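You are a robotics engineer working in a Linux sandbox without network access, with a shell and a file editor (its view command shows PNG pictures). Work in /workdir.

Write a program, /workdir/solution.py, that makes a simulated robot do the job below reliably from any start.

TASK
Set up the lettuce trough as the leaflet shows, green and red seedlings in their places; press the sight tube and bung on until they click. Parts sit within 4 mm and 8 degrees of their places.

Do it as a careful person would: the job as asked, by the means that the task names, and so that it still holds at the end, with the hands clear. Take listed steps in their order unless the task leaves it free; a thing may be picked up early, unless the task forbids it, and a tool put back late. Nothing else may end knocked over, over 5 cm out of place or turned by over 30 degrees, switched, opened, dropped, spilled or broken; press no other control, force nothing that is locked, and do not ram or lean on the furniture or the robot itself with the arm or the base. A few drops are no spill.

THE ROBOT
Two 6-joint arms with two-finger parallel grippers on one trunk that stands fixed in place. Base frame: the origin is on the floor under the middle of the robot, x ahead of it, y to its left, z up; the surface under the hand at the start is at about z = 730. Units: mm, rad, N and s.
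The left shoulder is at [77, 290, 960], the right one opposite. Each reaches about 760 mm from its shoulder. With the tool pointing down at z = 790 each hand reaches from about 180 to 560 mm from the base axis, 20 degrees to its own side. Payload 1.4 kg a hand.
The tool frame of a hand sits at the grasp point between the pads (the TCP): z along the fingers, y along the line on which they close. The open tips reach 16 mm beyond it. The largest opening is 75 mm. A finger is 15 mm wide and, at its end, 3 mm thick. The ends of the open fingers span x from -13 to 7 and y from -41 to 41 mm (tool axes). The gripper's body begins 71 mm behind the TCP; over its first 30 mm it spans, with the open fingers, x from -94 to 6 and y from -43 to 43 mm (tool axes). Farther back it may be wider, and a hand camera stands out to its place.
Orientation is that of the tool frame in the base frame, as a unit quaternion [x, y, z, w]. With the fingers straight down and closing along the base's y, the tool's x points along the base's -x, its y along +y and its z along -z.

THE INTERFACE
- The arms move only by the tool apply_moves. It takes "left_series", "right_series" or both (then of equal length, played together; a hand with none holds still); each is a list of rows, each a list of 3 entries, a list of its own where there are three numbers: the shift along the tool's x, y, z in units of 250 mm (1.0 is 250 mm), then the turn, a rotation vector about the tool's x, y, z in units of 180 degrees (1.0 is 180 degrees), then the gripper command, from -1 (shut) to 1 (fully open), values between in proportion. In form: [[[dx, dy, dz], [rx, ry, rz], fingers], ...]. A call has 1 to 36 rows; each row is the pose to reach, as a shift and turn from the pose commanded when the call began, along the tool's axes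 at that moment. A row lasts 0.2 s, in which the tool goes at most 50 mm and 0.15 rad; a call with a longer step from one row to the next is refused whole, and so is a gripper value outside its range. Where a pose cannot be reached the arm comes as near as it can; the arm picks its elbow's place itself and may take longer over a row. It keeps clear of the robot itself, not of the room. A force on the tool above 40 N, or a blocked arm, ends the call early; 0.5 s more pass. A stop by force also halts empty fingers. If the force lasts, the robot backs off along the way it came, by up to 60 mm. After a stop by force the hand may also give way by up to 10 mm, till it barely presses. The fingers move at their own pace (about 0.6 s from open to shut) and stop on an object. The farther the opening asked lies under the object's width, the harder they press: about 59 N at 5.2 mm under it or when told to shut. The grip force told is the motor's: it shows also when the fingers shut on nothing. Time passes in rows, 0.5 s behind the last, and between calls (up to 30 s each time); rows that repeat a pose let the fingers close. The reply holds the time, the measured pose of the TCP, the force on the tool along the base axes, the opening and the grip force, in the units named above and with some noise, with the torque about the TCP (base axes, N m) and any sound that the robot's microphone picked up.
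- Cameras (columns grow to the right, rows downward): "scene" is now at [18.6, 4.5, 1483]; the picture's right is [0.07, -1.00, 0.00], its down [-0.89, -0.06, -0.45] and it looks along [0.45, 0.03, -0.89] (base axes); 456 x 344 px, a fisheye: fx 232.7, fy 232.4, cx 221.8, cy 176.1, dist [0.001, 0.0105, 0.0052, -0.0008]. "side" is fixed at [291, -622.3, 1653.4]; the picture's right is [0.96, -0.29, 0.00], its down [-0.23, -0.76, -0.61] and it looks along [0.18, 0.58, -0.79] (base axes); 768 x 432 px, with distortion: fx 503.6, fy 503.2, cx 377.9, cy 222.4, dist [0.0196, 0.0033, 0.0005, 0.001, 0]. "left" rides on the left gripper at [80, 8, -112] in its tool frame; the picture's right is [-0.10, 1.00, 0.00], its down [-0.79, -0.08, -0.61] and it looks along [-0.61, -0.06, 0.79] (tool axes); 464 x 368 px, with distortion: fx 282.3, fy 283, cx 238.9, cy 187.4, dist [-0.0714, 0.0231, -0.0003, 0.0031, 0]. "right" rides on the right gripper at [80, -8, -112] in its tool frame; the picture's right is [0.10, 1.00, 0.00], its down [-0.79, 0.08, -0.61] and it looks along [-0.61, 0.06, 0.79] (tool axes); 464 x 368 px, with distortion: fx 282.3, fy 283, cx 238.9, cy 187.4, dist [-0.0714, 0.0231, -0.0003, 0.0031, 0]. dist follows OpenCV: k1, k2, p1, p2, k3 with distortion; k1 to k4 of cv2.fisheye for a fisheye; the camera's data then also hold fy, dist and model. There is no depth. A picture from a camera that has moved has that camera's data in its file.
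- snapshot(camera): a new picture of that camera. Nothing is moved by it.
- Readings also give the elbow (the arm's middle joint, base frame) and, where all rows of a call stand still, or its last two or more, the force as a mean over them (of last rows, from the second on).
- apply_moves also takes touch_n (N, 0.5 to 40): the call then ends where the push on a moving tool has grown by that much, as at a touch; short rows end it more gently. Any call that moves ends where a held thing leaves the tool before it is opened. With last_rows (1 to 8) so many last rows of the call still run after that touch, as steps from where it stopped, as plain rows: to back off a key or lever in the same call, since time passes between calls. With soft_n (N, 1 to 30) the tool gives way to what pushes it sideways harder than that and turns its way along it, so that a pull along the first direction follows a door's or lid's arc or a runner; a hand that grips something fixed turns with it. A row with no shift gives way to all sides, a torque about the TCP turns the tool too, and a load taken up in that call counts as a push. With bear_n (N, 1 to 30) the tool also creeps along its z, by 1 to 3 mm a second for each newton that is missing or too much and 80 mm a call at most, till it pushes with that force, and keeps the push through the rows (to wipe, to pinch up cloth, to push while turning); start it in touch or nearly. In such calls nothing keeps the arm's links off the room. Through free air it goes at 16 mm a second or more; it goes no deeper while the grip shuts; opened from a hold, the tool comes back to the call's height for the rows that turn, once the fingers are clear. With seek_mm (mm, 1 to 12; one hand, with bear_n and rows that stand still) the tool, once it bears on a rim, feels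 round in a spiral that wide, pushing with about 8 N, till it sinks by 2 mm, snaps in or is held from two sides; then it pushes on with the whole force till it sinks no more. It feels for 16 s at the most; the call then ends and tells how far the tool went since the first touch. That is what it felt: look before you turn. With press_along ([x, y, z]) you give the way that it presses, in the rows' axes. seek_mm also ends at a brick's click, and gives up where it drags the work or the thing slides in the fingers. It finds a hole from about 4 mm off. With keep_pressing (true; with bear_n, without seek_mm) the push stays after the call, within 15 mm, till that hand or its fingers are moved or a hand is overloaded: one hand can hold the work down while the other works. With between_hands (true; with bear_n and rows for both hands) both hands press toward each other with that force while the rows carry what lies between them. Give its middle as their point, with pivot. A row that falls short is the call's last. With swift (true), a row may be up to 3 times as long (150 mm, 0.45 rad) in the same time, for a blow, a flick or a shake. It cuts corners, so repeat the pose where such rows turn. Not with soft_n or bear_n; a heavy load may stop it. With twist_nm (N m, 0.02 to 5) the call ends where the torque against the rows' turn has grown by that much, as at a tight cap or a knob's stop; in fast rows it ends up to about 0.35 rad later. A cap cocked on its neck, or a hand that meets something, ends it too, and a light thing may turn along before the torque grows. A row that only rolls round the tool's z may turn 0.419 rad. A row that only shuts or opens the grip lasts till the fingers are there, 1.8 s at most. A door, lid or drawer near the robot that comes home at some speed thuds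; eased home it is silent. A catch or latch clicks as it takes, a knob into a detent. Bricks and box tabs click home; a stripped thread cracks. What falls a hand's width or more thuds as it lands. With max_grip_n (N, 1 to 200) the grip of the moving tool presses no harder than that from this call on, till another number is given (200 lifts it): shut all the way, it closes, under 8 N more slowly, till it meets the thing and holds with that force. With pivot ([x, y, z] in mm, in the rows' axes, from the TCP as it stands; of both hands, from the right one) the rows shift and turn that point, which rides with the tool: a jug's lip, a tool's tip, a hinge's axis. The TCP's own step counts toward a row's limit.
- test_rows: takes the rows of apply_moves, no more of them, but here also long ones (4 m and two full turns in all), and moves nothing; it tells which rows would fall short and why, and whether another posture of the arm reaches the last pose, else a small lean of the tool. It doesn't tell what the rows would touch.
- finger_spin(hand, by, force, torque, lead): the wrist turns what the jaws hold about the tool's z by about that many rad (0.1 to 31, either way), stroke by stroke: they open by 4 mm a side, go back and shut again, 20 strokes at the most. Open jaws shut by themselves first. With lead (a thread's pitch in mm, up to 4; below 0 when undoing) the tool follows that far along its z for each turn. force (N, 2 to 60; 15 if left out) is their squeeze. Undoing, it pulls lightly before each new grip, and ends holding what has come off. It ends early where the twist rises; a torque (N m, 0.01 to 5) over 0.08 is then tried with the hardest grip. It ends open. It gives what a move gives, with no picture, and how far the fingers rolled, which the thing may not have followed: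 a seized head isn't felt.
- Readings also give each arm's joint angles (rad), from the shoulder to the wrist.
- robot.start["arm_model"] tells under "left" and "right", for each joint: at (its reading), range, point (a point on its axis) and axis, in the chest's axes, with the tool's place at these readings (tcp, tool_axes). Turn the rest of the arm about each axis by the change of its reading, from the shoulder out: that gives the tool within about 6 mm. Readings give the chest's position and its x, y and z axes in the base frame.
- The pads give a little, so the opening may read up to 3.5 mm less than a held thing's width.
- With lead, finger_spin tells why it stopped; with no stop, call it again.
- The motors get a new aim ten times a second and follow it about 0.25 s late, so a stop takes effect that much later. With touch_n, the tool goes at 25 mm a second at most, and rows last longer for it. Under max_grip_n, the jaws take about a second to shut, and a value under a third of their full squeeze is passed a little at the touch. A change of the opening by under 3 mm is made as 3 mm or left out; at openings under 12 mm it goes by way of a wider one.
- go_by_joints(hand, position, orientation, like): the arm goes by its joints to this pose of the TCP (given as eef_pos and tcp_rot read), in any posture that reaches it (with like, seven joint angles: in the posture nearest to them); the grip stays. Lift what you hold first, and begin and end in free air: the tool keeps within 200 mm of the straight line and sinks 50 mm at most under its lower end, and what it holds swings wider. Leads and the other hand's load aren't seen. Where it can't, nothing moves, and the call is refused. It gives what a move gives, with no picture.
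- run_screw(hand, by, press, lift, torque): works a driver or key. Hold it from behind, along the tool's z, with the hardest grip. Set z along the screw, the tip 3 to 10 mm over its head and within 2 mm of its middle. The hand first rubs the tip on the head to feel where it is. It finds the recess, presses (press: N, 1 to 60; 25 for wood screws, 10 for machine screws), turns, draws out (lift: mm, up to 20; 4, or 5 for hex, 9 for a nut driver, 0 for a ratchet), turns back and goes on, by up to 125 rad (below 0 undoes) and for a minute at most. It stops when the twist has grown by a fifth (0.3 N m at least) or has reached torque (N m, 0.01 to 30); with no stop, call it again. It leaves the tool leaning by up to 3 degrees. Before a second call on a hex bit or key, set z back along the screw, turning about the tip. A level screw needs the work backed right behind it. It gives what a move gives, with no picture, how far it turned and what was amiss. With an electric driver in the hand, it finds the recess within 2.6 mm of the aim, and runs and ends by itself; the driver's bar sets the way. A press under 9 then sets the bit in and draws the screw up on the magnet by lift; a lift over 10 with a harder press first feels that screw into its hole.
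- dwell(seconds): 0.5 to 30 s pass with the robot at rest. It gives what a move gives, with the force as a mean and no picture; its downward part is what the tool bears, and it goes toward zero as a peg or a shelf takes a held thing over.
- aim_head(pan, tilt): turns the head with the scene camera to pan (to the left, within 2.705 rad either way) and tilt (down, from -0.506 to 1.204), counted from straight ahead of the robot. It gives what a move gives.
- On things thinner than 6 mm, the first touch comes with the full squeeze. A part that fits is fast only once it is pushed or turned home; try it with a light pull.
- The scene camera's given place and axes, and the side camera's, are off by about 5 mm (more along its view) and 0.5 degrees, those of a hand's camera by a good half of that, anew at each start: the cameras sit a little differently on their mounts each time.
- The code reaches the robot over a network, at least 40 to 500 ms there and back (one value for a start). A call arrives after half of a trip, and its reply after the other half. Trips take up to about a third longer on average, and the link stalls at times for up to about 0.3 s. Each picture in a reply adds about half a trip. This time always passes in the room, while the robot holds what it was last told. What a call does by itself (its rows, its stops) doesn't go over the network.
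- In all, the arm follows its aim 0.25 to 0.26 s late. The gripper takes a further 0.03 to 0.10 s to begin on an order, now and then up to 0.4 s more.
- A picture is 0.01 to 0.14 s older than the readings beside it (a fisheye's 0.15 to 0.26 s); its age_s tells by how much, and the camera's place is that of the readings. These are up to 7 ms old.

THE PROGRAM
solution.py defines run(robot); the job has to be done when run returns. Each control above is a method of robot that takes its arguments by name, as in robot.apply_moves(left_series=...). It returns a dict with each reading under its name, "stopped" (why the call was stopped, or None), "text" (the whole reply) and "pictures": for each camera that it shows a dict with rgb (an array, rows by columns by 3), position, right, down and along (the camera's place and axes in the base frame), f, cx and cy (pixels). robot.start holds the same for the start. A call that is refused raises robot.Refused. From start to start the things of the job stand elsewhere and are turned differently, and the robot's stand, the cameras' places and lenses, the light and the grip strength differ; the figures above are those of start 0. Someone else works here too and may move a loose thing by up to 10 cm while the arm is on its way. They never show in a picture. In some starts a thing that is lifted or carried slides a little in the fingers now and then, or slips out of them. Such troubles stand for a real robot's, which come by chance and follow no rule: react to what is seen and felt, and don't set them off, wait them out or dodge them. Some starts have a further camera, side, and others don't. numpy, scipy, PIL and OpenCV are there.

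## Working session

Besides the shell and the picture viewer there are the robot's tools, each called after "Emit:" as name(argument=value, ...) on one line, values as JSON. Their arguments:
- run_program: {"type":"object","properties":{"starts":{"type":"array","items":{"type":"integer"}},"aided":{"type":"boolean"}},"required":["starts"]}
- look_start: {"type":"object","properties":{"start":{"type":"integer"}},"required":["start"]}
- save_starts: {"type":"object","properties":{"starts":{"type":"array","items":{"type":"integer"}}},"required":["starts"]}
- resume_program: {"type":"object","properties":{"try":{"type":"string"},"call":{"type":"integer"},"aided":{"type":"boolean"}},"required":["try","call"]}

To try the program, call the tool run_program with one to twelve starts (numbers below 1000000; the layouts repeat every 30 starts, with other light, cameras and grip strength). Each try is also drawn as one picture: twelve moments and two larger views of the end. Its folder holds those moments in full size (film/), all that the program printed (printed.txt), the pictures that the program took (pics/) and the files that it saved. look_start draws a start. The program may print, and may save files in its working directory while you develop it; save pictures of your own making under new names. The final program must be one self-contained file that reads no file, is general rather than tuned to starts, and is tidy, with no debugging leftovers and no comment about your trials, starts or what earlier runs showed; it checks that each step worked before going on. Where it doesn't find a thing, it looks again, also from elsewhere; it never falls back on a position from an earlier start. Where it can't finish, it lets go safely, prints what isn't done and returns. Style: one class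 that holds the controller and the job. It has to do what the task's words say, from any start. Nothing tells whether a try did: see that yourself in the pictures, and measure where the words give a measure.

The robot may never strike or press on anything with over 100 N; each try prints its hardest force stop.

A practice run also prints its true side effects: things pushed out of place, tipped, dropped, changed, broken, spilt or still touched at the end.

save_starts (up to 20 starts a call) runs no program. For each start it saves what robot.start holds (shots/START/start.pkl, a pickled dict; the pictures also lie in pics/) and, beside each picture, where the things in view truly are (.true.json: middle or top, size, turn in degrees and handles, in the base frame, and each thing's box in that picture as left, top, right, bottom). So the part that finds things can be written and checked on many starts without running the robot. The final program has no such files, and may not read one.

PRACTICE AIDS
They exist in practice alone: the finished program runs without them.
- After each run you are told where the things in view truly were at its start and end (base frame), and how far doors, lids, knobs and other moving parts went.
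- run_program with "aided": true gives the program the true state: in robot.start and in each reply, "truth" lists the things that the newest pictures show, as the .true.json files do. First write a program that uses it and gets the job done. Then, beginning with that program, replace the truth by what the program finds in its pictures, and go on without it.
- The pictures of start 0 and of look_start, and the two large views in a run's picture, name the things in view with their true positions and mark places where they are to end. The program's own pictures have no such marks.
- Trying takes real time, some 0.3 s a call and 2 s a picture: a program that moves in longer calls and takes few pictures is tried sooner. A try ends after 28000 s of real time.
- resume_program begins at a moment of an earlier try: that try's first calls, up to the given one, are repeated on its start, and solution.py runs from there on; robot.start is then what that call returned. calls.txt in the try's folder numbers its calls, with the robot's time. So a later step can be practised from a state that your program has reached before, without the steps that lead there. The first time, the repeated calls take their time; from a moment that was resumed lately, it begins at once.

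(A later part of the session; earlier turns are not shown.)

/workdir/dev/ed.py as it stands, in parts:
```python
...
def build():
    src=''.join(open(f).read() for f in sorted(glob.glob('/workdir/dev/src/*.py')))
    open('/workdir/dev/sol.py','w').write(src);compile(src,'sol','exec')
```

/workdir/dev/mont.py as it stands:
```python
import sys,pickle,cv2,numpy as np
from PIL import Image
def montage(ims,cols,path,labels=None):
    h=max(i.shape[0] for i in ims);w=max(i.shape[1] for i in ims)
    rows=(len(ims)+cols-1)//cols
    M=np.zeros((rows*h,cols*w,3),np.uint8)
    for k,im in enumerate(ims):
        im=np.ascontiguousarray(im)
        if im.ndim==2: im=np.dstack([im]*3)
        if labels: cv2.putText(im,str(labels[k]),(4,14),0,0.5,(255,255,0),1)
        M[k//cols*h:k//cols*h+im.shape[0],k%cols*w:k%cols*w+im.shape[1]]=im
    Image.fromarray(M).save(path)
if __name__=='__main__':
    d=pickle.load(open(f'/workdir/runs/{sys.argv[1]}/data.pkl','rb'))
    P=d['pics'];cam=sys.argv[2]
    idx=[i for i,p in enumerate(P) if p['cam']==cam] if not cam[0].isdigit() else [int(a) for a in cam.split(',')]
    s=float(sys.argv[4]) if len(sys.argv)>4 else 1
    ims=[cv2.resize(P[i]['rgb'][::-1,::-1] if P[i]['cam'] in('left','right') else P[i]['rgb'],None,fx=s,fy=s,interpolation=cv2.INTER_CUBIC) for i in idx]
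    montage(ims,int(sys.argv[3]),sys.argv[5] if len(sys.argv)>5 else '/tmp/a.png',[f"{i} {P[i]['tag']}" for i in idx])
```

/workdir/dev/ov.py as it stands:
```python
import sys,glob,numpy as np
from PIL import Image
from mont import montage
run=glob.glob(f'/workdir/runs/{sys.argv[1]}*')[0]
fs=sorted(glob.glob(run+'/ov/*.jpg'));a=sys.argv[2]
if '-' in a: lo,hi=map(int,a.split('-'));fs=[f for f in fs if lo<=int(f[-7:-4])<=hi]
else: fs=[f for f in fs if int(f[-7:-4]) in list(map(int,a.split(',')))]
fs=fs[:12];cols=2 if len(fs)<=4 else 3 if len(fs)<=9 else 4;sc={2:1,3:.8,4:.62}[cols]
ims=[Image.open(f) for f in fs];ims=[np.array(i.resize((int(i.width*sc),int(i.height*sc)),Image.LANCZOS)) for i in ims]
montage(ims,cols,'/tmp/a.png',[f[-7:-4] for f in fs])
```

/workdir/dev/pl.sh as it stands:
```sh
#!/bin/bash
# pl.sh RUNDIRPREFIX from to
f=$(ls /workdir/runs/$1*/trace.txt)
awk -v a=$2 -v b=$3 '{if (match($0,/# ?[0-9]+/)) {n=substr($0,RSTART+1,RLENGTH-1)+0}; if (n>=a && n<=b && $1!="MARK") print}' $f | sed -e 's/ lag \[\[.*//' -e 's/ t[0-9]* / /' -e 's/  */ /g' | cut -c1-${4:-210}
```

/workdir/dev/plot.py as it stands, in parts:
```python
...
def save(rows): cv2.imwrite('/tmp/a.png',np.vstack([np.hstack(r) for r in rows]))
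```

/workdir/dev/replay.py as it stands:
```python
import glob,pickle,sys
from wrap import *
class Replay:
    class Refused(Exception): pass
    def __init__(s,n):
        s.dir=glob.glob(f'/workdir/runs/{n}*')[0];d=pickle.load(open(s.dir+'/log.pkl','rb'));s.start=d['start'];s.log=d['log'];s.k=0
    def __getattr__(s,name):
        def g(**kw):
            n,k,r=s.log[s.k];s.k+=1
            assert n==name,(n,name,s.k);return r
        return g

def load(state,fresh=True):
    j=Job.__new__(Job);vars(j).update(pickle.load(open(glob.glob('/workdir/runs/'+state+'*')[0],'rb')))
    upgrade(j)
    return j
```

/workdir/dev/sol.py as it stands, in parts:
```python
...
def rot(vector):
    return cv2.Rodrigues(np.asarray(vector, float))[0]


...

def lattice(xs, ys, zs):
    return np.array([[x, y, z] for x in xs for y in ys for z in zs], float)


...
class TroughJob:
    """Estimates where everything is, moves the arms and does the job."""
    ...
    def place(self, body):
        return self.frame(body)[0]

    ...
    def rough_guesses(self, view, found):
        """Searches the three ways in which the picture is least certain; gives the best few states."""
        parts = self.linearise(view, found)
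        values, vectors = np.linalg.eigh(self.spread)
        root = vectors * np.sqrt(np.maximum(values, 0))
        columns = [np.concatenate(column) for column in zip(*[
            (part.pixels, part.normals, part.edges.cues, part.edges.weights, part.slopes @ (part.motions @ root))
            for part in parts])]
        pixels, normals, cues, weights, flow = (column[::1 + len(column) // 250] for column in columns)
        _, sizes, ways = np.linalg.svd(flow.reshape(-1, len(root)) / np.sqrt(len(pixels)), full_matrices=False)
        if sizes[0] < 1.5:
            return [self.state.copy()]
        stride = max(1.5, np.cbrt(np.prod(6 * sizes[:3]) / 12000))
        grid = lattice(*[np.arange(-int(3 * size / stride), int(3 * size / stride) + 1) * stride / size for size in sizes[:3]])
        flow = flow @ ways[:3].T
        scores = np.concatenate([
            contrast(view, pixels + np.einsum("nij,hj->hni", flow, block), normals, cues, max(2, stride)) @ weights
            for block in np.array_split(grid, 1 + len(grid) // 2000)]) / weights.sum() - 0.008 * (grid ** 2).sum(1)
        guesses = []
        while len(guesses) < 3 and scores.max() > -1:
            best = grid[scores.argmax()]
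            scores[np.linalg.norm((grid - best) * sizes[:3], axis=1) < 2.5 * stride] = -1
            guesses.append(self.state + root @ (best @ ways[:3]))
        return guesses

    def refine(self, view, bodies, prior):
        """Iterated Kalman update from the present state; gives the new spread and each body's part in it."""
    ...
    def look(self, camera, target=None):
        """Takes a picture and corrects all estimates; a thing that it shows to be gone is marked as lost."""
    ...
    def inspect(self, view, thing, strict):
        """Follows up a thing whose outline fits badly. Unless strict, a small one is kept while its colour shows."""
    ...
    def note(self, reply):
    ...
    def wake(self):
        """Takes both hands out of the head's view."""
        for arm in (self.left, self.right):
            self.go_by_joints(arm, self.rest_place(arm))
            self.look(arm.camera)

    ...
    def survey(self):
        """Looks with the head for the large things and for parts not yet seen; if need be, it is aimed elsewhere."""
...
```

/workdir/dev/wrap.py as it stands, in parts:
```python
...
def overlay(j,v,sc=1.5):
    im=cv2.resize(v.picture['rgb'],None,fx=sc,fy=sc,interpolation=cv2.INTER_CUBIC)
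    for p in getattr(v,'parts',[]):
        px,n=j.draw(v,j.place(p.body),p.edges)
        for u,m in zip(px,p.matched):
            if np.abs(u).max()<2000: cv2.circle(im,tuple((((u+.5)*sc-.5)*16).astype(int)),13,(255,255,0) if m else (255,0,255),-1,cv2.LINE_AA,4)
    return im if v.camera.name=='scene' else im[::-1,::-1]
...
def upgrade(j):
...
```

```bash
cd /workdir/dev; ./pl.sh 052_start45 92 123 210 | grep -v "TEXT\|fingers" | cut -c1-210; python3 ov.py 052_start45 8,107,116,118,141,143
```

```text
#92 slide left off [ 3.5 -3.3 6.9] F [-0.7, 0.9, -1.3] w 69.5
#93 look right jump [ 0.4 0.2 -0.3] 0.0 lid197:0.95 fing34:0.74 fing66:0.94 | lid true [ 1.1 -6. 84. ] tilt 2 err [3.2 2.5 1.9] lean 1.4
#94 look left jump [ 1.4 -0.4 -0.3] 0.1 lid169:0.94 | lid true [ 1.1 -6. 84. ] tilt 2 err [4.6 2.3 1.7] lean 1.4
#94 misfit lid [ 6.1 -3.9 7.7] lean 1.4 yaw 0.1
#95 rubbed
#96 look right jump [ 0.4 0.1 -0.3] 0.1 trou72:0.65 lid201:0.95 fing33:0.73 fing66:0.92 | lid true [-1. -6. 83.] tilt 1 err [1.6 3.4 1.6] lean 0.9
#97 look left jump [ 1.6 -0.1 0.2] 0.1 lid172:0.95 | lid true [-1. -6. 83.] tilt 1 err [3.2 3.5 1.7] lean 0.8
#97 misfit lid [ 2.3 -2.7 6.7] lean 0.8 yaw 0.1
#98 settle left off [1.2 0.1 1.7] ang 0.6
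#99 look right jump [ 0.5 0.2 -0.5] 0.1 floa13:0.38 trou84:0.61 lid165:0.99 fing36:0.78 fing66:0.95 | lid true [ -2. -4. 111.] tilt 0 err [2.5 3.6 1.8] lean 0.4
#100 look left jump [ 1.6 -0.3 0.2] 0.1 lid179:0.84 | lid true [ -2. -4. 111.] tilt 0 err [4.1 3.5 2. ] lean 0.3
#100 misfit lid [ 2.2 -0.6 35. ] lean 0.3 yaw 0.3
#101 slide left off [ 2.9 -2.7 6.9] F [-1.1, -0.4, -0.3] w 69.5
#102 look right jump [ 0.4 0.1 -0.3] 0.1 trou72:0.65 lid196:0.95 fing34:0.74 fing66:0.95 | lid true [ 1. -6. 84.] tilt 1 err [2.5 3.4 1.5] lean 0.9
#103 look left jump [ 1.5 -0.6 -0.2] 0.1 lid169:0.95 | lid true [ 1. -6. 84.] tilt 1 err [4. 3. 1.4] lean 0.9
#103 misfit lid [ 5.2 -3.2 7.4] lean 0.9 yaw 0.2
#104 rubbed
#105 look right jump [ 0.5 -0. -0.1] 0.1 trou71:0.56 floa4:0.50 lid197:0.96 fing32:0.69 fing66:0.94 | lid true [-1. 0. 78.] tilt 0 err [0.2 2.1 1.8] lean 0.3
#106 look left jump [ 0.7 -0.8 -0.1] 0.1 floa7:0.57 lid172:0.94 | lid true [-1. 0. 78.] tilt 0 err [0.8 1.1 1.5] lean 0.4
#106 misfit lid [-0.3 1.2 1.5] lean 0.4 yaw 0.4
#108 slide left off [-0. 0.7 -0.7] F [-0.5, 0.9, 0.0] w 75.0
#109 look right jump [ 0.6 -0.4 -0.5] 0.1 trou71:0.51 floa4:0.75 cup7:0.71 cup4:0.75 fing35:0.91 fing66:0.86 | lid true [-1. 0. 77.] tilt 0 err [0.6 1.4 2.1] lean 0.2
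#110 look left jump [ 0.9 -0.4 0.5] 0.2 fing69:0.93 fing65:0.94 | lid true [-1. 0. 77.] tilt 0 err [0.6 1.2 2.1] lean 0.3
#110 misfit lid [-0.5 1.2 1.1] lean 0.3 yaw 0.3
#110 ==== END 1 OK
#110 ==== STEP 2 cup None [ 44. -48. -23.]
#110 PLAN cup [464.1 268.3 738.6] yaw 20 tilt 29 room 14 real 380
#111 travel right [ 260. -450. 978.6] off [-1.5 -1. 3.3] w 75.0
#112 travel left [462.2 267.6 818.6] off [-3.2 1.7 -3.4] w 75.0
#113 look left jump [ 0.3 -1.7 -2.1] 0.5 trou40:0.00 cup10:0.70 fing38:0.82 fing65:0.92 | cup true [-17. 235. 22.] tilt 0 err [-0.5 2.6 0.5] lean 0.0
#114 settle left off [-3.5 0.4 -2.2] ang 0.7
#115 look left jump [ 1.5 0.2 -0.2] 0.1 mat20:0.45 cup26:0.76 cup4:0.50 cup35:0.70 fing32:0.97 fing65:0.95 trou42:0.74 | cup true [-17. 235. 22.] tilt 0 err [13.7 -2.9 0.5] lean 0.0
#117 slide left off [ 0.7 -0.1 1.5] F [-0.2, -0.6, 1.1] w 47.5
#118 look left jump [ 0.7 0. -0.4] 0.2 trou41:0.63 lid54:0.03 cup37:1.00 LOST trough 
#119 travel left [462.2 267.9 814. ] off [-4.3 1.1 -3.4] w 47.5
#120 look left jump [ 1.1 0.2 -0.1] 0.1 mat36:0.58 cup22:0.73 cup36:0.96 
#121 settle left off [-2.3 0.8 -1.2] ang 0.3
#123 slide left off [ 0.1 -0.4 1.1] F [-0.4, -0.5, 0.2] w 63.2
#123 ==== END 2 FAILED
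```

View /tmp/a.png

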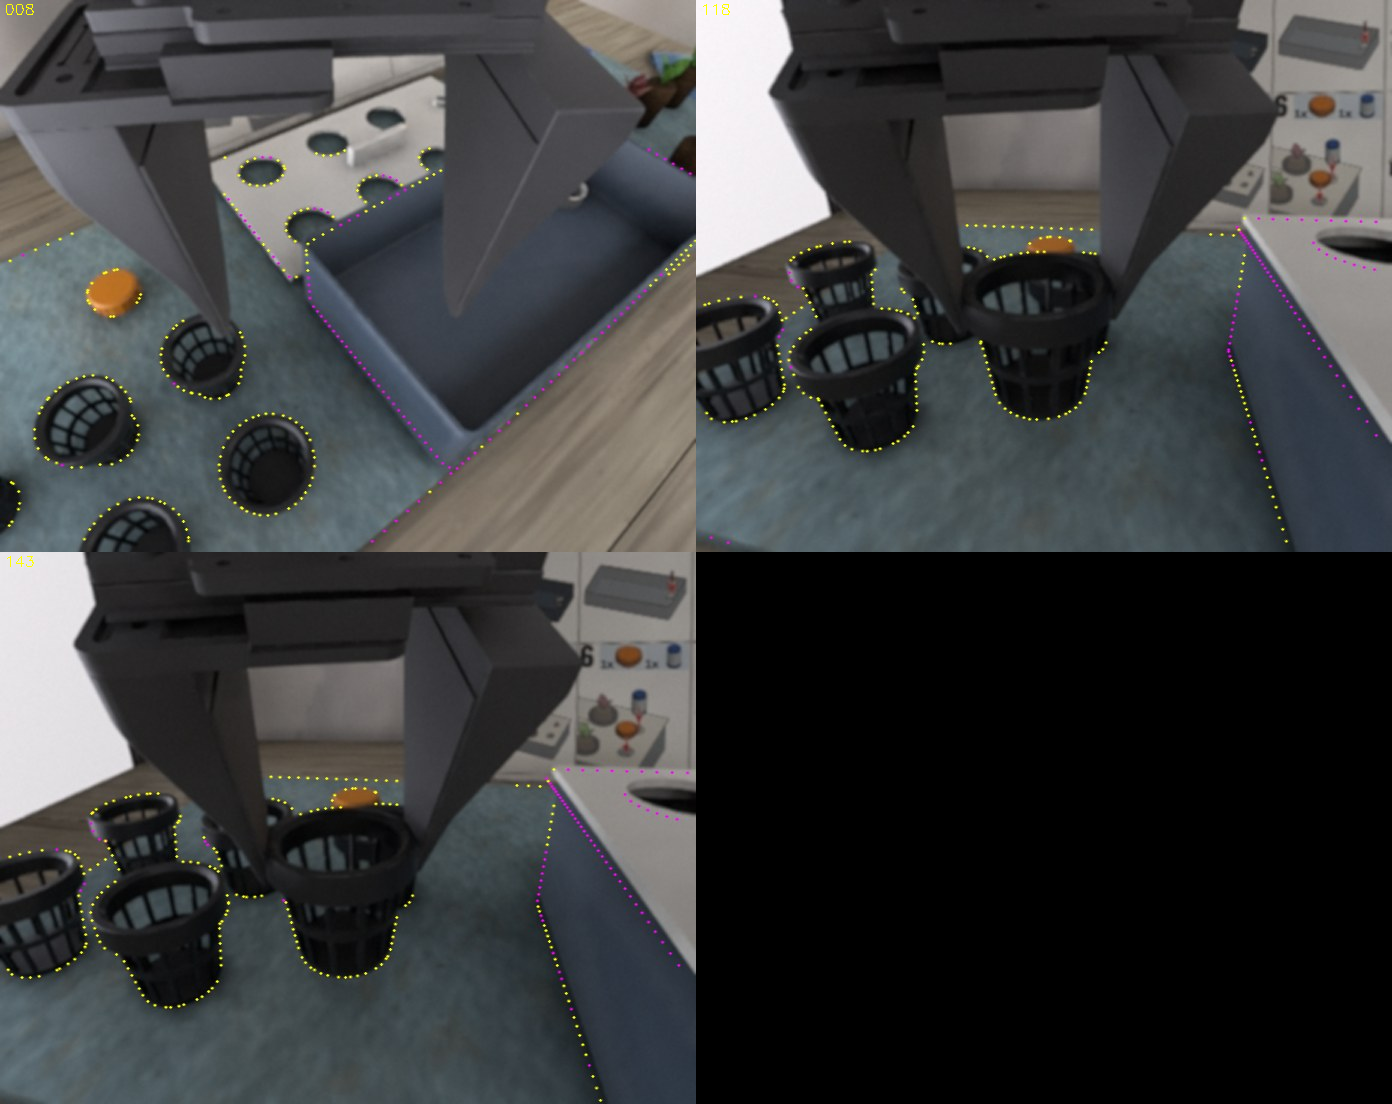

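```bash
cd /workdir/dev; python3 - <<'E'
from PIL import Image
fs=['052_start34/ov/013','052_start34/ov/020','052_start38/ov/013','052_start38/ov/186']
im=Image.new('RGB',(1160,920))
for k,f in enumerate(fs): im.paste(Image.open('/workdir/runs/'+f+'.jpg').resize((580,460)),(580*(k%2),460*(k//2)))
im.save('/tmp/a.png')
E
for s in 34 35 36 37 38 39 40 41 42 43 44 45; do echo -n "$s: "; grep -E "LOST|FAILED" ../runs/052_start$s/trace.txt | sed -E 's/^(#[0-9]+).*(LOST [a-z]+|END [0-9]+ FAILED.*).*/\1 \2/' | tr '\n' ';'; echo; done
```

```text
34: #13 LOST lid;#20 LOST trough;#270 END 13 FAILED;#287 END 13 FAILED;#300 END 13 FAILED;    s.mute=True;r=super().advance(seat);s.mute=False;s.say('==== END',k,'OK' if seat.thing else 'FAILED' if r else 'FAILED no plan');return r;
35:     s.mute=True;r=super().advance(seat);s.mute=False;s.say('==== END',k,'OK' if seat.thing else 'FAILED' if r else 'FAILED no plan');return r;
36: #151 LOST cup;#151 END 7 FAILED;    s.mute=True;r=super().advance(seat);s.mute=False;s.say('==== END',k,'OK' if seat.thing else 'FAILED' if r else 'FAILED no plan');return r;
37: #13 LOST lid;#15 LOST trough;#27 END 0 FAILED no plan;    s.mute=True;r=super().advance(seat);s.mute=False;s.say('==== END',k,'OK' if seat.thing else 'FAILED' if r else 'FAILED no plan');return r;
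38: #13 LOST trough;#54 END 1 FAILED;#109 LOST trough;#114 END 2 FAILED;#134 LOST trough;#139 END 2 FAILED;#186 LOST trough;#194 END 4 FAILED;    s.mute=True;r=super().advance(seat);s.mute=False;s.say('==== END',k,'OK' if seat.thing else 'FAILED' if r else 'FAILED no plan');return r;
39:     s.mute=True;r=super().advance(seat);s.mute=False;s.say('==== END',k,'OK' if seat.thing else 'FAILED' if r else 'FAILED no plan');return r;
40:     s.mute=True;r=super().advance(seat);s.mute=False;s.say('==== END',k,'OK' if seat.thing else 'FAILED' if r else 'FAILED no plan');return r;
41:     s.mute=True;r=super().advance(seat);s.mute=False;s.say('==== END',k,'OK' if seat.thing else 'FAILED' if r else 'FAILED no plan');return r;
42:     s.mute=True;r=super().advance(seat);s.mute=False;s.say('==== END',k,'OK' if seat.thing else 'FAILED' if r else 'FAILED no plan');return r;
43:     s.mute=True;r=super().advance(seat);s.mute=False;s.say('==== END',k,'OK' if seat.thing else 'FAILED' if r else 'FAILED no plan');return r;
44:     s.mute=True;r=super().advance(seat);s.mute=False;s.say('==== END',k,'OK' if seat.thing else 'FAILED' if r else 'FAILED no plan');return r;
45: #8 LOST trough;#27 END 0 FAILED no plan;#118 LOST trough;#123 END 2 FAILED;#143 LOST trough;#148 END 2 FAILED;#290 END 10 FAILED;#352 END 13 FAILED;#352 END 13 FAILED no plan;#369 END 13 FAILED;    s.mute=True;r=super().advance(seat);s.mute=False;s.say('==== END',k,'OK' if seat.thing else 'FAILED' if r else 'FAILED no plan');return r;
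```

View /tmp/a.png

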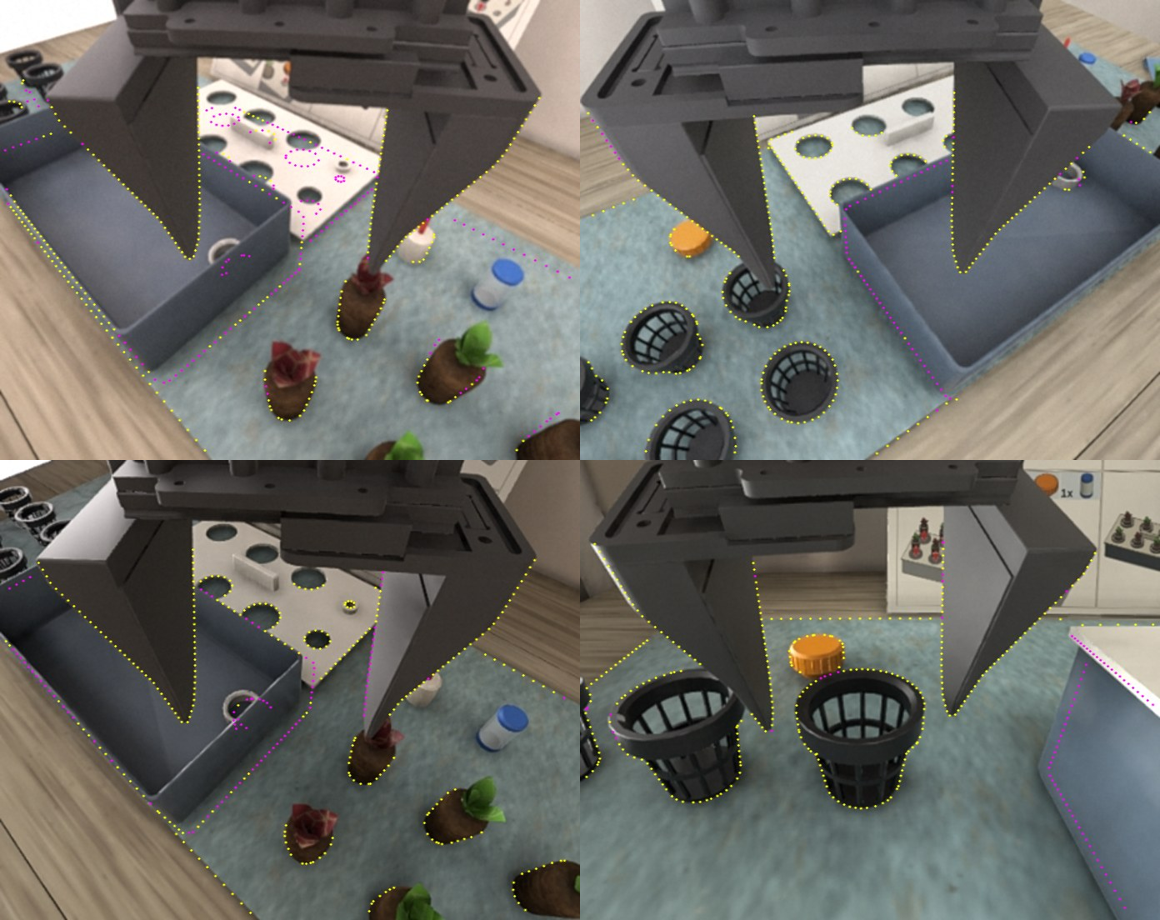

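```bash
cd /workdir/dev; cat > bench.py <<'E'
"""offline: replay head survey + 4 calibration views; python3 bench.py prep | run 'patch code' [part/of]"""
import os,sys,copy
os.makedirs('/tmp/w',exist_ok=True);os.chdir('/tmp/w');sys.path.insert(0,'/workdir/dev')
from replay import *
import sol
class Stop(Exception): pass
def prep():
    seen=set()
    for d in sorted(glob.glob('/workdir/runs/04[89]*')+glob.glob('/workdir/runs/05*'),reverse=True):
        st=d.split('start')[1]
        if st in seen or not os.path.exists(d+'/log.pkl') or os.path.exists(f'/tmp/w/b{st}.pkl'): continue
        L=pickle.load(open(d+'/log.pkl','rb'))
        if L['log'][0][0]!='go_by_joints': continue
        seen.add(st);log=[];n=0
        for e in L['log']:
            log.append(e);n+=e[0]=='snapshot'
            if n==7: break
        if [e[1]['camera'] for e in log if e[0]=='snapshot']!=['left','right','scene','left','left','right','right']: print('skip',d);continue
        r=Replay.__new__(Replay);r.start=L['start'];r.log=log;r.k=0
        j=TroughJob(r);j.wake();j.survey();j.robot=None
        pickle.dump((j,L['start'],log,r.k),open(f'/tmp/w/b{st}.pkl','wb'));print(st,flush=True)
def errors(j,T):
    A,B=[],[]
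    for th in j.things:
        if th.kind in('cup','seedling','lid') and not th.lost:
            p=j.place(th)[:2,3];m=[t['centre'][:2] for t in T if th.kind in t['name'] ]
            A.append(p);B.append(m)
    tr=[t for t in T if t['name']=='lettuce trough'][0];sh=np.array(tr['centre'][:2])-j.place(j.trough)[:2,3]
    B=np.array([min(m,key=lambda q:np.linalg.norm(p+sh-q)) for p,m in zip(A,B)],float);A=np.array(A)
    a,b=A.mean(0),B.mean(0);H=(A-a).T@(B-b);ang=np.arctan2(H[0,1]-H[1,0],H[0,0]+H[1,1]);R=rot([0,0,ang])[:2,:2]
    return (j.place(j.trough)[:2,3]-a)@R.T+b-tr['centre'][:2],np.abs((A-a)@R.T+b-B).max()
def one(st,show=None):
    j,start,log,k=pickle.load(open(f'/tmp/w/b{st}.pkl','rb'));upgrade(j)
    T=[e[2] for e in log if e[0]=='snapshot'][2]['truth']
    out=[];first=set();ms=[]
    class R:
        def snapshot(s,camera): return head if camera=='scene' else cur
    head=[e[2] for e in log if e[0]=='snapshot'][2];j.robot=R()
    for name,kw,r in log[k:]:
        if name=='apply_moves':
            old=[a.joints for a in (j.left,j.right)];j.note(r)
            for a,o in zip((j.left,j.right),old): a.way=np.where(abs(a.joints-o)>.01,np.sign(a.joints-o),a.way)
        elif name=='snapshot':
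            arm=getattr(j,kw['camera']);cur=r
            if arm.side not in first: first.add(arm.side);j.spread[arm.joint_errors[0],arm.joint_errors[0]]+=.02**2
            v=j.look(arm.camera);t=[p.match for p in v.parts if p.body is j.trough]
            o=np.concatenate([p.matched for p in v.parts if p.body.kind not in('trough','finger','mat')]+[[0]]).mean()
            ms.append((t[0] if t else np.nan,o));out.append('%.2f/%.2f'%ms[-1]+'L'*j.trough.lost);j.trough.lost=j.lid.lost=False
            if show: Image.fromarray(overlay(j,v)).save(f'/tmp/w/{show}{len(out)}.jpg')
    e,rest=errors(j,T);return ms,e,rest,out
if __name__=='__main__':
    if sys.argv[1]=='prep': prep()
    else:
        exec(sys.argv[2]);M=[];E=[];t=time.time()
        for f in sorted(glob.glob('/tmp/w/b*.pkl')):
            st=f[8:-4];ms,e,rest,out=one(st);M+=ms;E.append(e)
            if 'L' in ''.join(out) or min(m[1] for m in ms)<.75 or abs(e).max()>2.5: print(' ',st,*out,'err',e,'%.1f'%rest,flush=True)
        M=np.array(M);E=np.array(E);print('trough mean %.2f p10 %.2f min %.2f | others mean %.3f | err mean'%(np.nanmean(M[:,0]),np.nanpercentile(M[:,0],10),np.nanmin(M[:,0]),M[:,1].mean()),E.mean(0),'sd',E.std(0),'%ds'%(time.time()-t))
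E
export OMP_NUM_THREADS=1 OPENBLAS_NUM_THREADS=1; time python3 bench.py prep | tr '\n' ' '; python3 bench.py run 'pass'
```

```text
45 44 43 42 skip /workdir/runs/052_start41 40 39 38 37 36 35 34 33 skip /workdir/runs/051_start31 28 24 32 30 29 27 26 25 20 12   20 0.21/0.91L 0.81/0.98 0.84/0.99 0.76/0.99 err [-0.7 -0.7] 2.9
  30 0.68/0.97 0.67/0.98 0.78/0.99 0.76/0.99 err [-3.9 -0.6] 2.4
  34 0.76/0.99 0.79/1.00 0.31/0.45L 0.32/0.51L err [ -0.  -14.7] 3.9
  36 0.62/1.00 0.71/1.00 0.32/0.29L 0.31/0.35L err [-0.7  2.2] 21.9
  37 0.65/0.99 0.58/1.00 0.61/0.58 0.61/0.75 err [-0.1  0.7] 3.4
  38 0.75/0.99 0.69/0.94 0.24/0.99L 0.84/0.99 err [-2. -1.] 3.7
  45 0.28/0.90L 0.66/0.94 0.84/0.98 0.78/0.99 err [ 0.9 -0.4] 2.3
trough mean 0.69 p10 0.54 min 0.21 | others mean 0.942 | err mean [-0.3 -1. ] sd [1.1 3.1] 47s
real	3m38.299s
user	3m34.161s
sys	0m1.138s
```

```bash
cd /workdir/dev; export OMP_NUM_THREADS=1 OPENBLAS_NUM_THREADS=1; cat > /tmp/t1.py <<'E'
import sys;sys.path.insert(0,'/workdir/dev')
from bench import *
import inspect,textwrap
src=textwrap.dedent(inspect.getsource(TroughJob.rough_guesses)).replace("    if sizes[0] < 1.5:","    if sizes[0]>8: print('   sizes',sizes[:7],end=' ')\n    if sizes[0] < 1.5:").replace("        best = grid[scores.argmax()]","        best = grid[scores.argmax()]\n        if sizes[0]>8: print('st%.1f %.2f'%(stride,scores.max()),best,end=' ')")
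exec(src,vars(sol));TroughJob.rough_guesses=sol.rough_guesses
for st in '34 36 37 35'.split(): r=one(st);print('\n',st,r[3])
E
python3 /tmp/t1.py &
(for c in "(0.6,-2,1.4)" "(0.3,-2,1.3)" ; do echo $c; python3 bench.py run "sol.GREYER=$c" | tail -1; done) > /tmp/o2.txt; wait; cat /tmp/o2.txt
```

```text
   sizes [29.2 22.   5.8  5.5  1.7  0.8  0.3] st4.1 0.57 [0.4 0.7 0. ] st4.1 0.55 [ 0.3  1.1 -1.4] st4.1 0.54 [0.7 0.7 1.4]    sizes [26.6 20.2  4.5  4.3  1.3  0.6  0.3] st3.5 0.67 [-0.3 -1.  -0.8] st3.5 0.60 [-0.5 -1.2 -2.3] st3.5 0.58 [-0.3 -0.7  0.8]    sizes [8.3 7.5 0.2 0.1 0.  0.  0. ] st1.5 1.00 [0. 0. 0.] st1.5 0.80 [-0.4  0.4  0. ] st1.5 0.72 [ 0.  -0.6  0. ]    sizes [9.1 7.4 0.1 0.1 0.  0.  0. ] st1.5 1.00 [0. 0. 0.] st1.5 0.87 [-0.2  0.6  0. ] st1.5 0.78 [-0.8 -0.4  0. ]    sizes [30.1 21.3  6.3  5.7  1.9  1.   0.5] st4.2 0.67 [ 0.4 -0.2  1.3] st4.2 0.62 [ 0.1 -0.6  1.3] st4.2 0.57 [-0.3 -0.4  1.3]    sizes [28.  20.6  6.4  5.7  2.1  0.8  0.6] st4.0 0.85 [ 0.4 -0.2 -0.6] st4.0 0.74 [ 0.3 -0.2 -2.5] st4.0 0.71 [ 0.7 -0.4  0.6] 
 34 ['0.76/0.99', '0.79/1.00', '0.31/0.45L', '0.32/0.51L']
   sizes [28.6 21.5  7.   6.8  1.9  0.9  0.4] st4.3 0.82 [-0.1 -0.2 -0.6] st4.3 0.68 [-0.4 -0.2  0.6] st4.3 0.63 [ 0.  -0.4 -2.4]    sizes [27.5 20.4  6.1  5.6  1.7  0.8  0.4] st4.0 0.60 [0.4 0.  0. ] st4.0 0.57 [ 0.6  0.4 -1.3] st4.0 0.57 [0.1 0.6 0. ]    sizes [21.  16.7  6.2  5.8  1.8  0.6  0.4] st3.4 0.73 [ 1.1 -0.8  1.6] st3.4 0.72 [ 0.5 -1.8  0.5] st3.4 0.71 [ 0.2  0.2 -0.5]    sizes [9.2 8.2 0.4 0.1 0.1 0.1 0. ] st1.5 0.57 [-0.3 -2.9  0. ] st1.5 0.57 [ 0.3 -2.9  0. ] st1.5 0.52 [ 1.1 -2.9  0. ] 
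 36 ['0.62/1.00', '0.71/1.00', '0.32/0.29L', '0.31/0.35L']
   sizes [28.9 21.6  6.9  6.5  1.8  0.9  0.3] st4.3 0.62 [-0.1 -0.2 -0.6] st4.3 0.59 [ 0.3  0.2 -0.6] st4.3 0.56 [0.3 0.  1.2]    sizes [24.1 17.5  5.7  5.4  1.4  0.8  0.3] st3.5 0.78 [0.1 0.2 0.6] st3.5 0.69 [-0.1  1.6  1.2] st3.5 0.68 [ 0.3  0.2 -1.2]    sizes [9.2 7.5 0.1 0.1 0.  0.  0. ] st1.5 1.00 [0.2 0.2 0. ] st1.5 0.97 [0.  0.8 0. ] st1.5 0.96 [-0.3 -0.2  0. ]    sizes [29.4 20.5  5.9  5.3  1.6  1.   0.5] st4.0 0.68 [ 0.4 -0.2 -1.4] st4.0 0.66 [ 0.  -0.2 -1.4] st4.0 0.60 [-0.1 -0.8 -0.7]    sizes [28.8 20.4  6.1  5.5  1.7  0.7  0.5] st4.0 0.82 [ 0.1  0.  -1.3] st4.0 0.73 [ 0.4 -0.4 -1.3] st4.0 0.68 [ 0.1 -0.4  0. ] 
 37 ['0.65/0.99', '0.58/1.00', '0.61/0.58', '0.61/0.75']
   sizes [29.7 21.7  6.7  6.4  1.7  1.   0.3] st4.3 0.85 [0.  0.4 0. ] st4.3 0.59 [-0.3  0.4  1.3] st4.3 0.55 [-0.1  0.  -1.3]    sizes [27.8 20.4  6.1  5.7  1.6  0.8  0.4] st4.0 0.80 [ 0.1 -0.2  0.7] st4.0 0.68 [ 0.  -0.8  0. ] st4.0 0.63 [ 0.4 -0.2 -0.7]    sizes [26.7 19.8  6.1  5.9  1.6  0.9  0.4] st3.9 0.89 [ 0.1 -0.2 -0.6] st3.9 0.72 [ 0.4 -0.2  0.6] st3.9 0.65 [ 0.  -0.8  0. ] 
 35 ['0.76/1.00', '0.68/0.99', '0.96/0.99', '0.74/0.99']
(0.6,-2,1.4)
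trough mean 0.80 p10 0.64 min 0.37 | others mean 0.967 | err mean [-0.7 -0.5] sd [0.6 2.9] 38s
(0.3,-2,1.3)
trough mean 0.76 p10 0.60 min 0.31 | others mean 0.977 | err mean [-0.4 -0.1] sd [0.8 0.9] 40s
```

```bash
cd /workdir/dev; export OMP_NUM_THREADS=1 OPENBLAS_NUM_THREADS=1; cat > /tmp/e.py <<'E'
import sys;sys.path.insert(0,'/workdir/dev');from ed import *
sub('''Searches the three ways''','''Searches the four ways''')
sub('''        stride = max(1.5, np.cbrt(np.prod(6 * sizes[:3]) / 12000))
        grid = lattice(*[np.arange(-int(3 * size / stride), int(3 * size / stride) + 1) * stride / size for size in sizes[:3]])
        flow = flow @ ways[:3].T
''','''        sizes, ways = sizes[:4] + 1e-6, ways[:4]
        stride = max(1.5, (np.prod(np.maximum(6 * sizes, 4)) / 100000) ** 0.25)
        grid = lattice(*[np.arange(-count, count + 1) for count in 3 * sizes // stride]) * stride / sizes
        grid, flow = grid[np.linalg.norm(grid, axis=1) < 3.4], flow @ ways.T
''')
sub('''(grid - best) * sizes[:3], axis=1)''','''(grid - best) * sizes, axis=1)''')
sub('''root @ (best @ ways[:3])''','''root @ (best @ ways)''')
sub('''def lattice(xs, ys, zs):
    return np.array([[x, y, z] for x in xs for y in ys for z in zs], float)
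''','''def lattice(*axes):
    return np.stack(np.meshgrid(*axes, indexing="ij"), -1).reshape(-1, len(axes)).astype(float)
''')
build()
E
python3 /tmp/e.py
python3 - <<'E'
s=open('/workdir/dev/bench.py').read()
s=s.replace("            ms.append((t[0] if t else np.nan,o));out.append('%.2f/%.2f'%ms[-1]+'L'*j.trough.lost);j.trough.lost=j.lid.lost=False",
"""            out.append('%.2f/%.2f'%(t[0] if t else np.nan,o)+'L'*j.trough.lost);j.trough.lost=j.lid.lost=False
            sv=j.state.copy(),j.spread.copy();j.spread*=1e-4;j.state[j.trough.slots[:2]]+=[7,-7*arm.sign];p=j.refine(v,[j.trough],j.state.copy())[1];j.state,j.spread=sv
            ms.append((t[0] if t else np.nan,o,p[0].match if p else np.nan))""")
s=s.replace("| others mean %.3f | err mean'%(","| null %.2f | others mean %.3f | err mean'%(").replace("np.nanmin(M[:,0]),M[:,1].mean())","np.nanmin(M[:,0]),np.nanmean(M[:,2]),M[:,1].mean())")
open('/workdir/dev/bench.py','w').write(s)
E
r(){ for c in "$@"; do echo "$c $(python3 bench.py run "sol.GREYER=$c" | tail -4)"; done; }
r "(-0.5,-0.7,0.2)" "(0.6,-2,1.4)" "(0.9,-2,1.1)" > /tmp/o1.txt & r "(0.3,-2,1.3)" "(0.45,-1.5,1.05)" "(0.2,-2,1.8)" > /tmp/o2.txt; wait; cat /tmp/o1.txt /tmp/o2.txt
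```

```text
(-0.5,-0.7,0.2)   37 0.45/0.99L 0.57/1.00 0.67/0.99 0.78/0.99 err [-0.5 -0.1] 2.9
  38 0.75/0.99 0.70/0.94 0.24/0.99L 0.85/0.99 err [-2.  -1.1] 3.7
  45 0.13/0.90L 0.65/0.94 0.87/0.98 0.78/0.99 err [ 0.8 -0.2] 2.3
trough mean 0.72 p10 0.58 min 0.13 | null 0.12 | others mean 0.986 | err mean [-0.3 -0.5] sd [1.1 0.6] 77s
(0.6,-2,1.4) trough mean 0.81 p10 0.67 min 0.59 | null 0.11 | others mean 0.986 | err mean [-0.6 -0. ] sd [0.4 0.6] 55s
(0.9,-2,1.1)   20 0.56/1.00 0.15/1.00L 0.55/0.99 0.57/0.99 err [-3.7 -0.5] 3.1
  26 0.75/1.00 0.35/0.99L 0.70/0.99 0.73/0.97 err [-1.4 -1.6] 2.3
trough mean 0.68 p10 0.48 min 0.15 | null 0.10 | others mean 0.987 | err mean [-0.7 -0.2] sd [0.8 0.6] 61s
(0.3,-2,1.3) trough mean 0.76 p10 0.59 min 0.53 | null 0.13 | others mean 0.985 | err mean [-0.5 -0.3] sd [0.7 0.8] 65s
(0.45,-1.5,1.05)   20 0.55/1.00 0.18/0.99L 0.49/0.99 0.54/0.99 err [-4.  -0.3] 3.1
trough mean 0.72 p10 0.55 min 0.18 | null 0.08 | others mean 0.987 | err mean [-0.7  0. ] sd [0.8 0.4] 59s
(0.2,-2,1.8) trough mean 0.83 p10 0.68 min 0.58 | null 0.13 | others mean 0.985 | err mean [-0.6 -0. ] sd [0.5 0.6] 53s
```

```bash
cd /workdir/dev; export OMP_NUM_THREADS=1 OPENBLAS_NUM_THREADS=1
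r(){ for c in "$@"; do echo "$c $(python3 bench.py run "sol.GREYER=$c" | tail -3)"; done; }
r "(0,-2,2)" "(0.3,-2.6,2.3)" > /tmp/o1.txt & r "(-0.3,-1.7,2)" "(0.3,-2.1,2.0)" > /tmp/o2.txt; wait; cat /tmp/o1.txt /tmp/o2.txt
```

```text
(0,-2,2)   39 0.86/1.00 0.86/1.00 0.71/0.99 0.82/0.99 err [-2.5 -0.7] 2.5
trough mean 0.83 p10 0.68 min 0.51 | null 0.15 | others mean 0.986 | err mean [-0.7 -0.1] sd [0.6 0.6] 55s
(0.3,-2.6,2.3) trough mean 0.84 p10 0.69 min 0.56 | null 0.18 | others mean 0.986 | err mean [-0.6 -0.1] sd [0.5 0.6] 53s
(-0.3,-1.7,2) trough mean 0.81 p10 0.66 min 0.49 | null 0.15 | others mean 0.986 | err mean [-0.7 -0.1] sd [0.5 0.6] 55s
(0.3,-2.1,2.0)   20 0.60/1.00 0.27/0.99L 0.46/0.99 0.64/0.99 err [-0.  -0.1] 3.1
  37 0.62/0.99 0.61/1.00 0.79/0.99 0.55/0.99 err [2.6 1.5] 2.9
trough mean 0.72 p10 0.60 min 0.27 | null 0.19 | others mean 0.986 | err mean [-0.4  0.2] sd [0.9 0.7] 60s
```

```bash
cd /workdir/dev; ./pl.sh 052_start45 280 370 200 | grep -v "fingers\|sweep\|slide\|leaves" | grep -E "STEP|END|PLAN|TEXT|RIGHT|travel|misfit|tube" | grep -v "'held\|thing left" | cut -c1-175 | head -50
```

```text
#280 ==== END 9 OK
#280 ==== STEP 10 seedling green [-44. 108. -21.]
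#280 PLAN seedling [ 539.5 -277.8 740.1] yaw 3 tilt 35 room 21 real 868
#281 travel right [ 535.8 -278. 847.8] off [ 0.2 -1.9 -0.3] w 56.5
#289 travel right [432.4 138.4 885.3] off [-250.5 -350.1 26.9] w 29.4
#290 misfit seedling [ 102.6 -421.1 79.1] lean 0.6 
#290 ==== END 10 FAILED
#291 travel right [ 507. -293.3 909.1] off [-0.2 0.7 2.3] w 75.0
#293 travel right [ 519.4 -239.4 909.4] off [-0.5 -1.5 2.4] w 75.0
#294 ==== STEP 10 seedling green [-44. 108. -21.]
#294 PLAN seedling [ 539.1 -353. 740.4] yaw -6 tilt 32 room 39 real 917
#295 travel right [ 536.2 -352.7 848.3] off [ 1.1 1.1 -0.8] w 55.9
#303 travel right [433.5 139.6 885.7] off [-2.8 1.5 -5.5] w 30.7
#304 misfit seedling [-1.8 -2.7 47.9] lean 0.9 
#306 misfit seedling [ 1.1 -0.2 17. ] lean 0.2 
#309 ==== END 10 OK
#309 ==== STEP 11 seedling red [ 44. -48. -21.]
#309 PLAN seedling [ 539.7 -202.5 740.5] yaw 11 tilt 26 room 31 real 960
#310 travel right [ 538.5 -202.7 848.6] off [-1.3 0. 0.6] w 55.6
#318 travel right [523.7 -14.3 886.5] off [0.4 1.7 0.8] w 30.4
#319 misfit seedling [-0.1 3.1 53.3] lean 0.7 
#321 misfit seedling [ 0.9 1.5 15.6] lean 0.2 
#324 ==== END 11 OK
#324 ==== STEP 12 seedling red [-44. 30. -21.]
#324 PLAN seedling [ 458.9 -352.8 740.4] yaw -8 tilt 20 room 40 real 998
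#325 travel right [ 459.4 -352.8 848.6] off [-0.7 -0.6 -2.3] w 56.5
#333 travel right [435.7 63.3 884.1] off [-2. 0.4 -3.6] w 30.2
#334 misfit seedling [-2. -1.3 50.2] lean 0.7 
#336 misfit seedling [ 1. -0.4 18.7] lean 0.3 
#339 ==== END 12 OK
#339 ==== STEP 13 seedling green [-44. -48. -21.]
#339 RIGHT seedling [ 559.6 -260.5 753.6] head 11 pick [ 593. -254.2 763.4] yaw 11 tilt 44 put [ 455.4 -282.3 763.7] yaw 62 tilt 44 lean 86 took 3.7
#340 travel right [ 593. -254.2 821.4] off [-0.9 0.8 0.5] w 56.3
#348 travel right [ 455.4 -282.3 793.7] off [-2.1 2.1 -1.4] w 30.4
#352 ==== END 13 FAILED
#352 ==== STEP 13 seedling green [-44. -48. -21.]
#352 ==== END 13 FAILED no plan
#353 travel right [ 461.1 -309.4 930.3] off [ 1. -1.5 1.8] w 74.5
#355 travel right [ 442.9 -302.8 930.2] off [ 1.3 -1.3 -1.5] w 74.5
#356 ==== STEP 13 seedling green [-44. -48. -21.]
#356 RIGHT seedling [ 440. -314.7 753.7] head 62 pick [ 461.3 -274.4 765.3] yaw 62 tilt -28 put [ 444.4 -287.3 786.9] yaw 2 tilt 58 lean 0 took 0.1
#357 travel right [ 461.3 -274.4 823.3] off [ 0.4 -0.2 0.7] w 55.4
#365 travel right [ 444.4 -287.3 816.9] off [-3.1 1.4 -3.6] w 30.0
#369 ==== END 13 FAILED
#369 ==== STEP 13 seedling green [-44. -48. -21.]
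#369 PLAN seedling [ 452.8 -287. 740.6] yaw 2 tilt 20 room 40 real 1132
#370 travel right [ 453.4 -287. 848.8] off [ 1.7 -0.2 0.7] w 56.1
```

```bash
cd /workdir/dev; cat > tr.py <<'E'
import pickle,sys,glob,numpy as np
L=pickle.load(open(glob.glob('/workdir/runs/'+sys.argv[1])[0]+'/log.pkl','rb'))['log'];last=None
for n,(name,kw,r) in enumerate(L,1):
    for t in r.get('truth',[]):
        if sys.argv[2] in t['name']:
            v=(*t['centre'],t['tilt'],t['yaw'])
            if last is None or np.abs(np.array(v)-last).max()>float(sys.argv[3]): print('#',n,v);last=v
E
python3 tr.py 052_start45 tube 2; grep -c "adopt tube.*True" ../runs/052_start45/trace.txt; echo; python3 tr.py 052_start38 "lettuce trough" 1; ./pl.sh 052_start38 36 108 200 | grep -E "STEP|END|TEXT|misfit|rubbed|LOST|look right" | cut -c1-170 | sed -n 1,60p
```

```text
# 1 (636.0, -279.0, 762.0, 0, -91.0)
# 289 (675.0, -297.0, 751.0, 89, -120.0)
0

# 1 (488.0, 30.0, 773.0, 0, -90.0)
# 95 (481.0, 30.0, 773.0, 0, -88.0)
#36 look right jump [-1.2 -2.8 -2.3] 0.6 floa45:0.98 | float true [ 27. -121. 70.] tilt 0 err [0. 0.1 0.8] lean 1.0
#36 misfit float [-3.8 -3. 22.8] lean 1.0 
#38 look right jump [ 0.5 -0.1 0.8] 0.1 floa46:1.00 | float true [ 30. -118. 66.] tilt 1 err [0.2 0.2 0. ] lean 0.3
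#38 misfit float [ 0. 0.1 18. ] lean 0.3 
#40 look right jump [0.6 0.1 1.1] 0.1 trou98:0.70 floa33:1.00 | float true [ 29. -119. 49.] tilt 1 err [0.8 0.7 0.5] lean 0.1
#40 misfit float [-0.3 -0.4 1.5] lean 0.1 
#43 look right jump [-0.7 0.5 1.1] 0.2 trou86:0.78 | float true [ 30. -118. 48.] tilt 0 err [0.3 0. 0.2] lean 0.3
#43 misfit float [0.2 0.2 0.2] lean 0.3 
#43 ==== END 0 OK
#43 ==== STEP 1 lid None [ 0. 0. 61.5]
#46 look right jump [-0.9 1. 1. ] 0.2 trou112:0.71 cup4:0.75 cup11:0.73 fing53:0.89 fing66:0.59 | lid true [174. 0. 16.] tilt 0 err [ 0.4 -0. 0.5] lean 0.0
#49 look right jump [-0.5 0.8 0.5] 0.1 trou111:0.73 cup4:0.75 fing53:0.83 fing66:0.58 | lid true [174. 0. 16.] tilt 0 err [0.4 0. 0.5] lean 0.0
 # 52 TEXT ['stopped in row 8 (left hand): the held thing left the tool; the commanded pose is now the measured one']
#53 look right jump [-0.4 0.7 0.4] 0.0 lid84:0.32 trou111:0.78 cup4:0.50 cup6:0.67 cup11:0.73 seed4:0.75 fing53:0.85 fing66:0.58 | lid true [174. -1. 16.] tilt 0 err [ 8.
#54 ==== END 1 FAILED
#66 look right jump [-0.4 1.6 0.8] 0.1 cup5:0.60 fing63:1.00 fing60:0.63 trou62:0.76 | lid true [174. -1. 16.] tilt 0 err [0.1 1.2 0.5] lean 0.0
#68 look right jump [-0.1 -0.4 -0.3] 0.1 trou70:0.68 fing63:1.00 fing66:0.65 | lid true [174. -1. 16.] tilt 0 err [0.3 1. 0.5] lean 0.0
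#68 ==== STEP 1 lid None [ 0. 0. 61.5]
#71 look right jump [-0.2 -0.4 0.5] 0.3 trou111:0.70 cup4:0.75 cup7:0.57 cup11:0.64 cup4:0.75 fing54:0.87 fing66:0.56 | lid true [174. -1. 16.] tilt 0 err [0.3 1. 0.5] le
#74 look right jump [-0.2 0.5 0.2] 0.1 trou110:0.72 cup4:0.75 cup7:0.57 cup4:0.75 fing54:0.78 fing66:0.56 | lid true [174. -1. 16.] tilt 0 err [0.3 0.9 0.5] lean 0.0
#78 look right jump [-0.1 0.6 0.3] 0.1 trou109:0.65 lid53:0.95 cup4:0.75 cup7:0.71 cup11:0.73 cup4:0.75 fing54:0.96 fing66:0.59 | lid true [176. -1. 44.] tilt 0 err [0.1 
#81 look right jump [-0.2 0.5 0.4] 0.2 trou84:0.67 lid165:0.99 fing37:0.84 fing66:0.64 | lid true [ 0. 3. 113.] tilt 0 err [0.2 0.1 1.4] lean 0.4
#82 misfit lid [ 0.6 3.6 36.9] lean 0.4 yaw 0.0
#84 look right jump [-0.1 0.5 0.2] 0.2 trou83:0.62 lid165:0.97 cup9:0.67 fing36:0.86 fing66:0.64 | lid true [ 2. 0. 114.] tilt 1 err [0.3 0.2 0.9] lean 0.4
#85 misfit lid [ 2.9 0.2 37.4] lean 0.3 yaw 0.1
#87 look right jump [-0.3 0.3 0.6] 0.1 trou83:0.62 lid165:0.97 cup9:0.78 fing36:0.83 fing66:0.64 | lid true [ 2. 2. 113.] tilt 1 err [-0.6 -0.4 0.5] lean 0.3
#88 misfit lid [ 2. 1.9 35.8] lean 0.3 yaw 0.2
#90 look right jump [-0.4 0.2 0.6] 0.1 trou83:0.62 lid164:0.97 fing36:0.78 fing66:0.64 | lid true [ 2. 1. 112.] tilt 1 err [-0.6 -0.1 0.7] lean 0.3
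#91 misfit lid [ 2.1 1.5 35.2] lean 0.3 yaw 0.2
#93 look right jump [-0.3 0.2 0.7] 0.2 lid200:0.96 fing33:0.73 fing66:0.58 trou71:0.65 | lid true [ 1. -1. 80.] tilt 1 err [8.2 4.7 0.3] lean 0.4
#94 misfit lid [10. 3.7 3.2] lean 0.4 yaw -1.5
#95 rubbed
#96 look right jump [-0.4 0.2 0.6] 0.2 trou72:0.53 floa6:0.67 lid199:0.95 fing28:0.68 fing66:0.58 | lid true [-1. -1. 78.] tilt 0 err [1.8 4.5 0.4] lean 0.3
#97 misfit lid [1.5 3.5 1.3] lean 0.2 yaw 0.7
#100 look right jump [-0.2 -0.2 0.6] 0.1 trou72:0.40 cup7:0.43 cup4:0.50 fing33:0.85 fing66:0.58 | lid true [-1. -1. 77.] tilt 0 err [1.9 2.2 1.8] lean 0.1
#101 misfit lid [0.9 1.3 0.8] lean 0.2 yaw 0.2
#101 ==== END 1 OK
#101 ==== STEP 2 cup None [ 44. -48. -23.]
```

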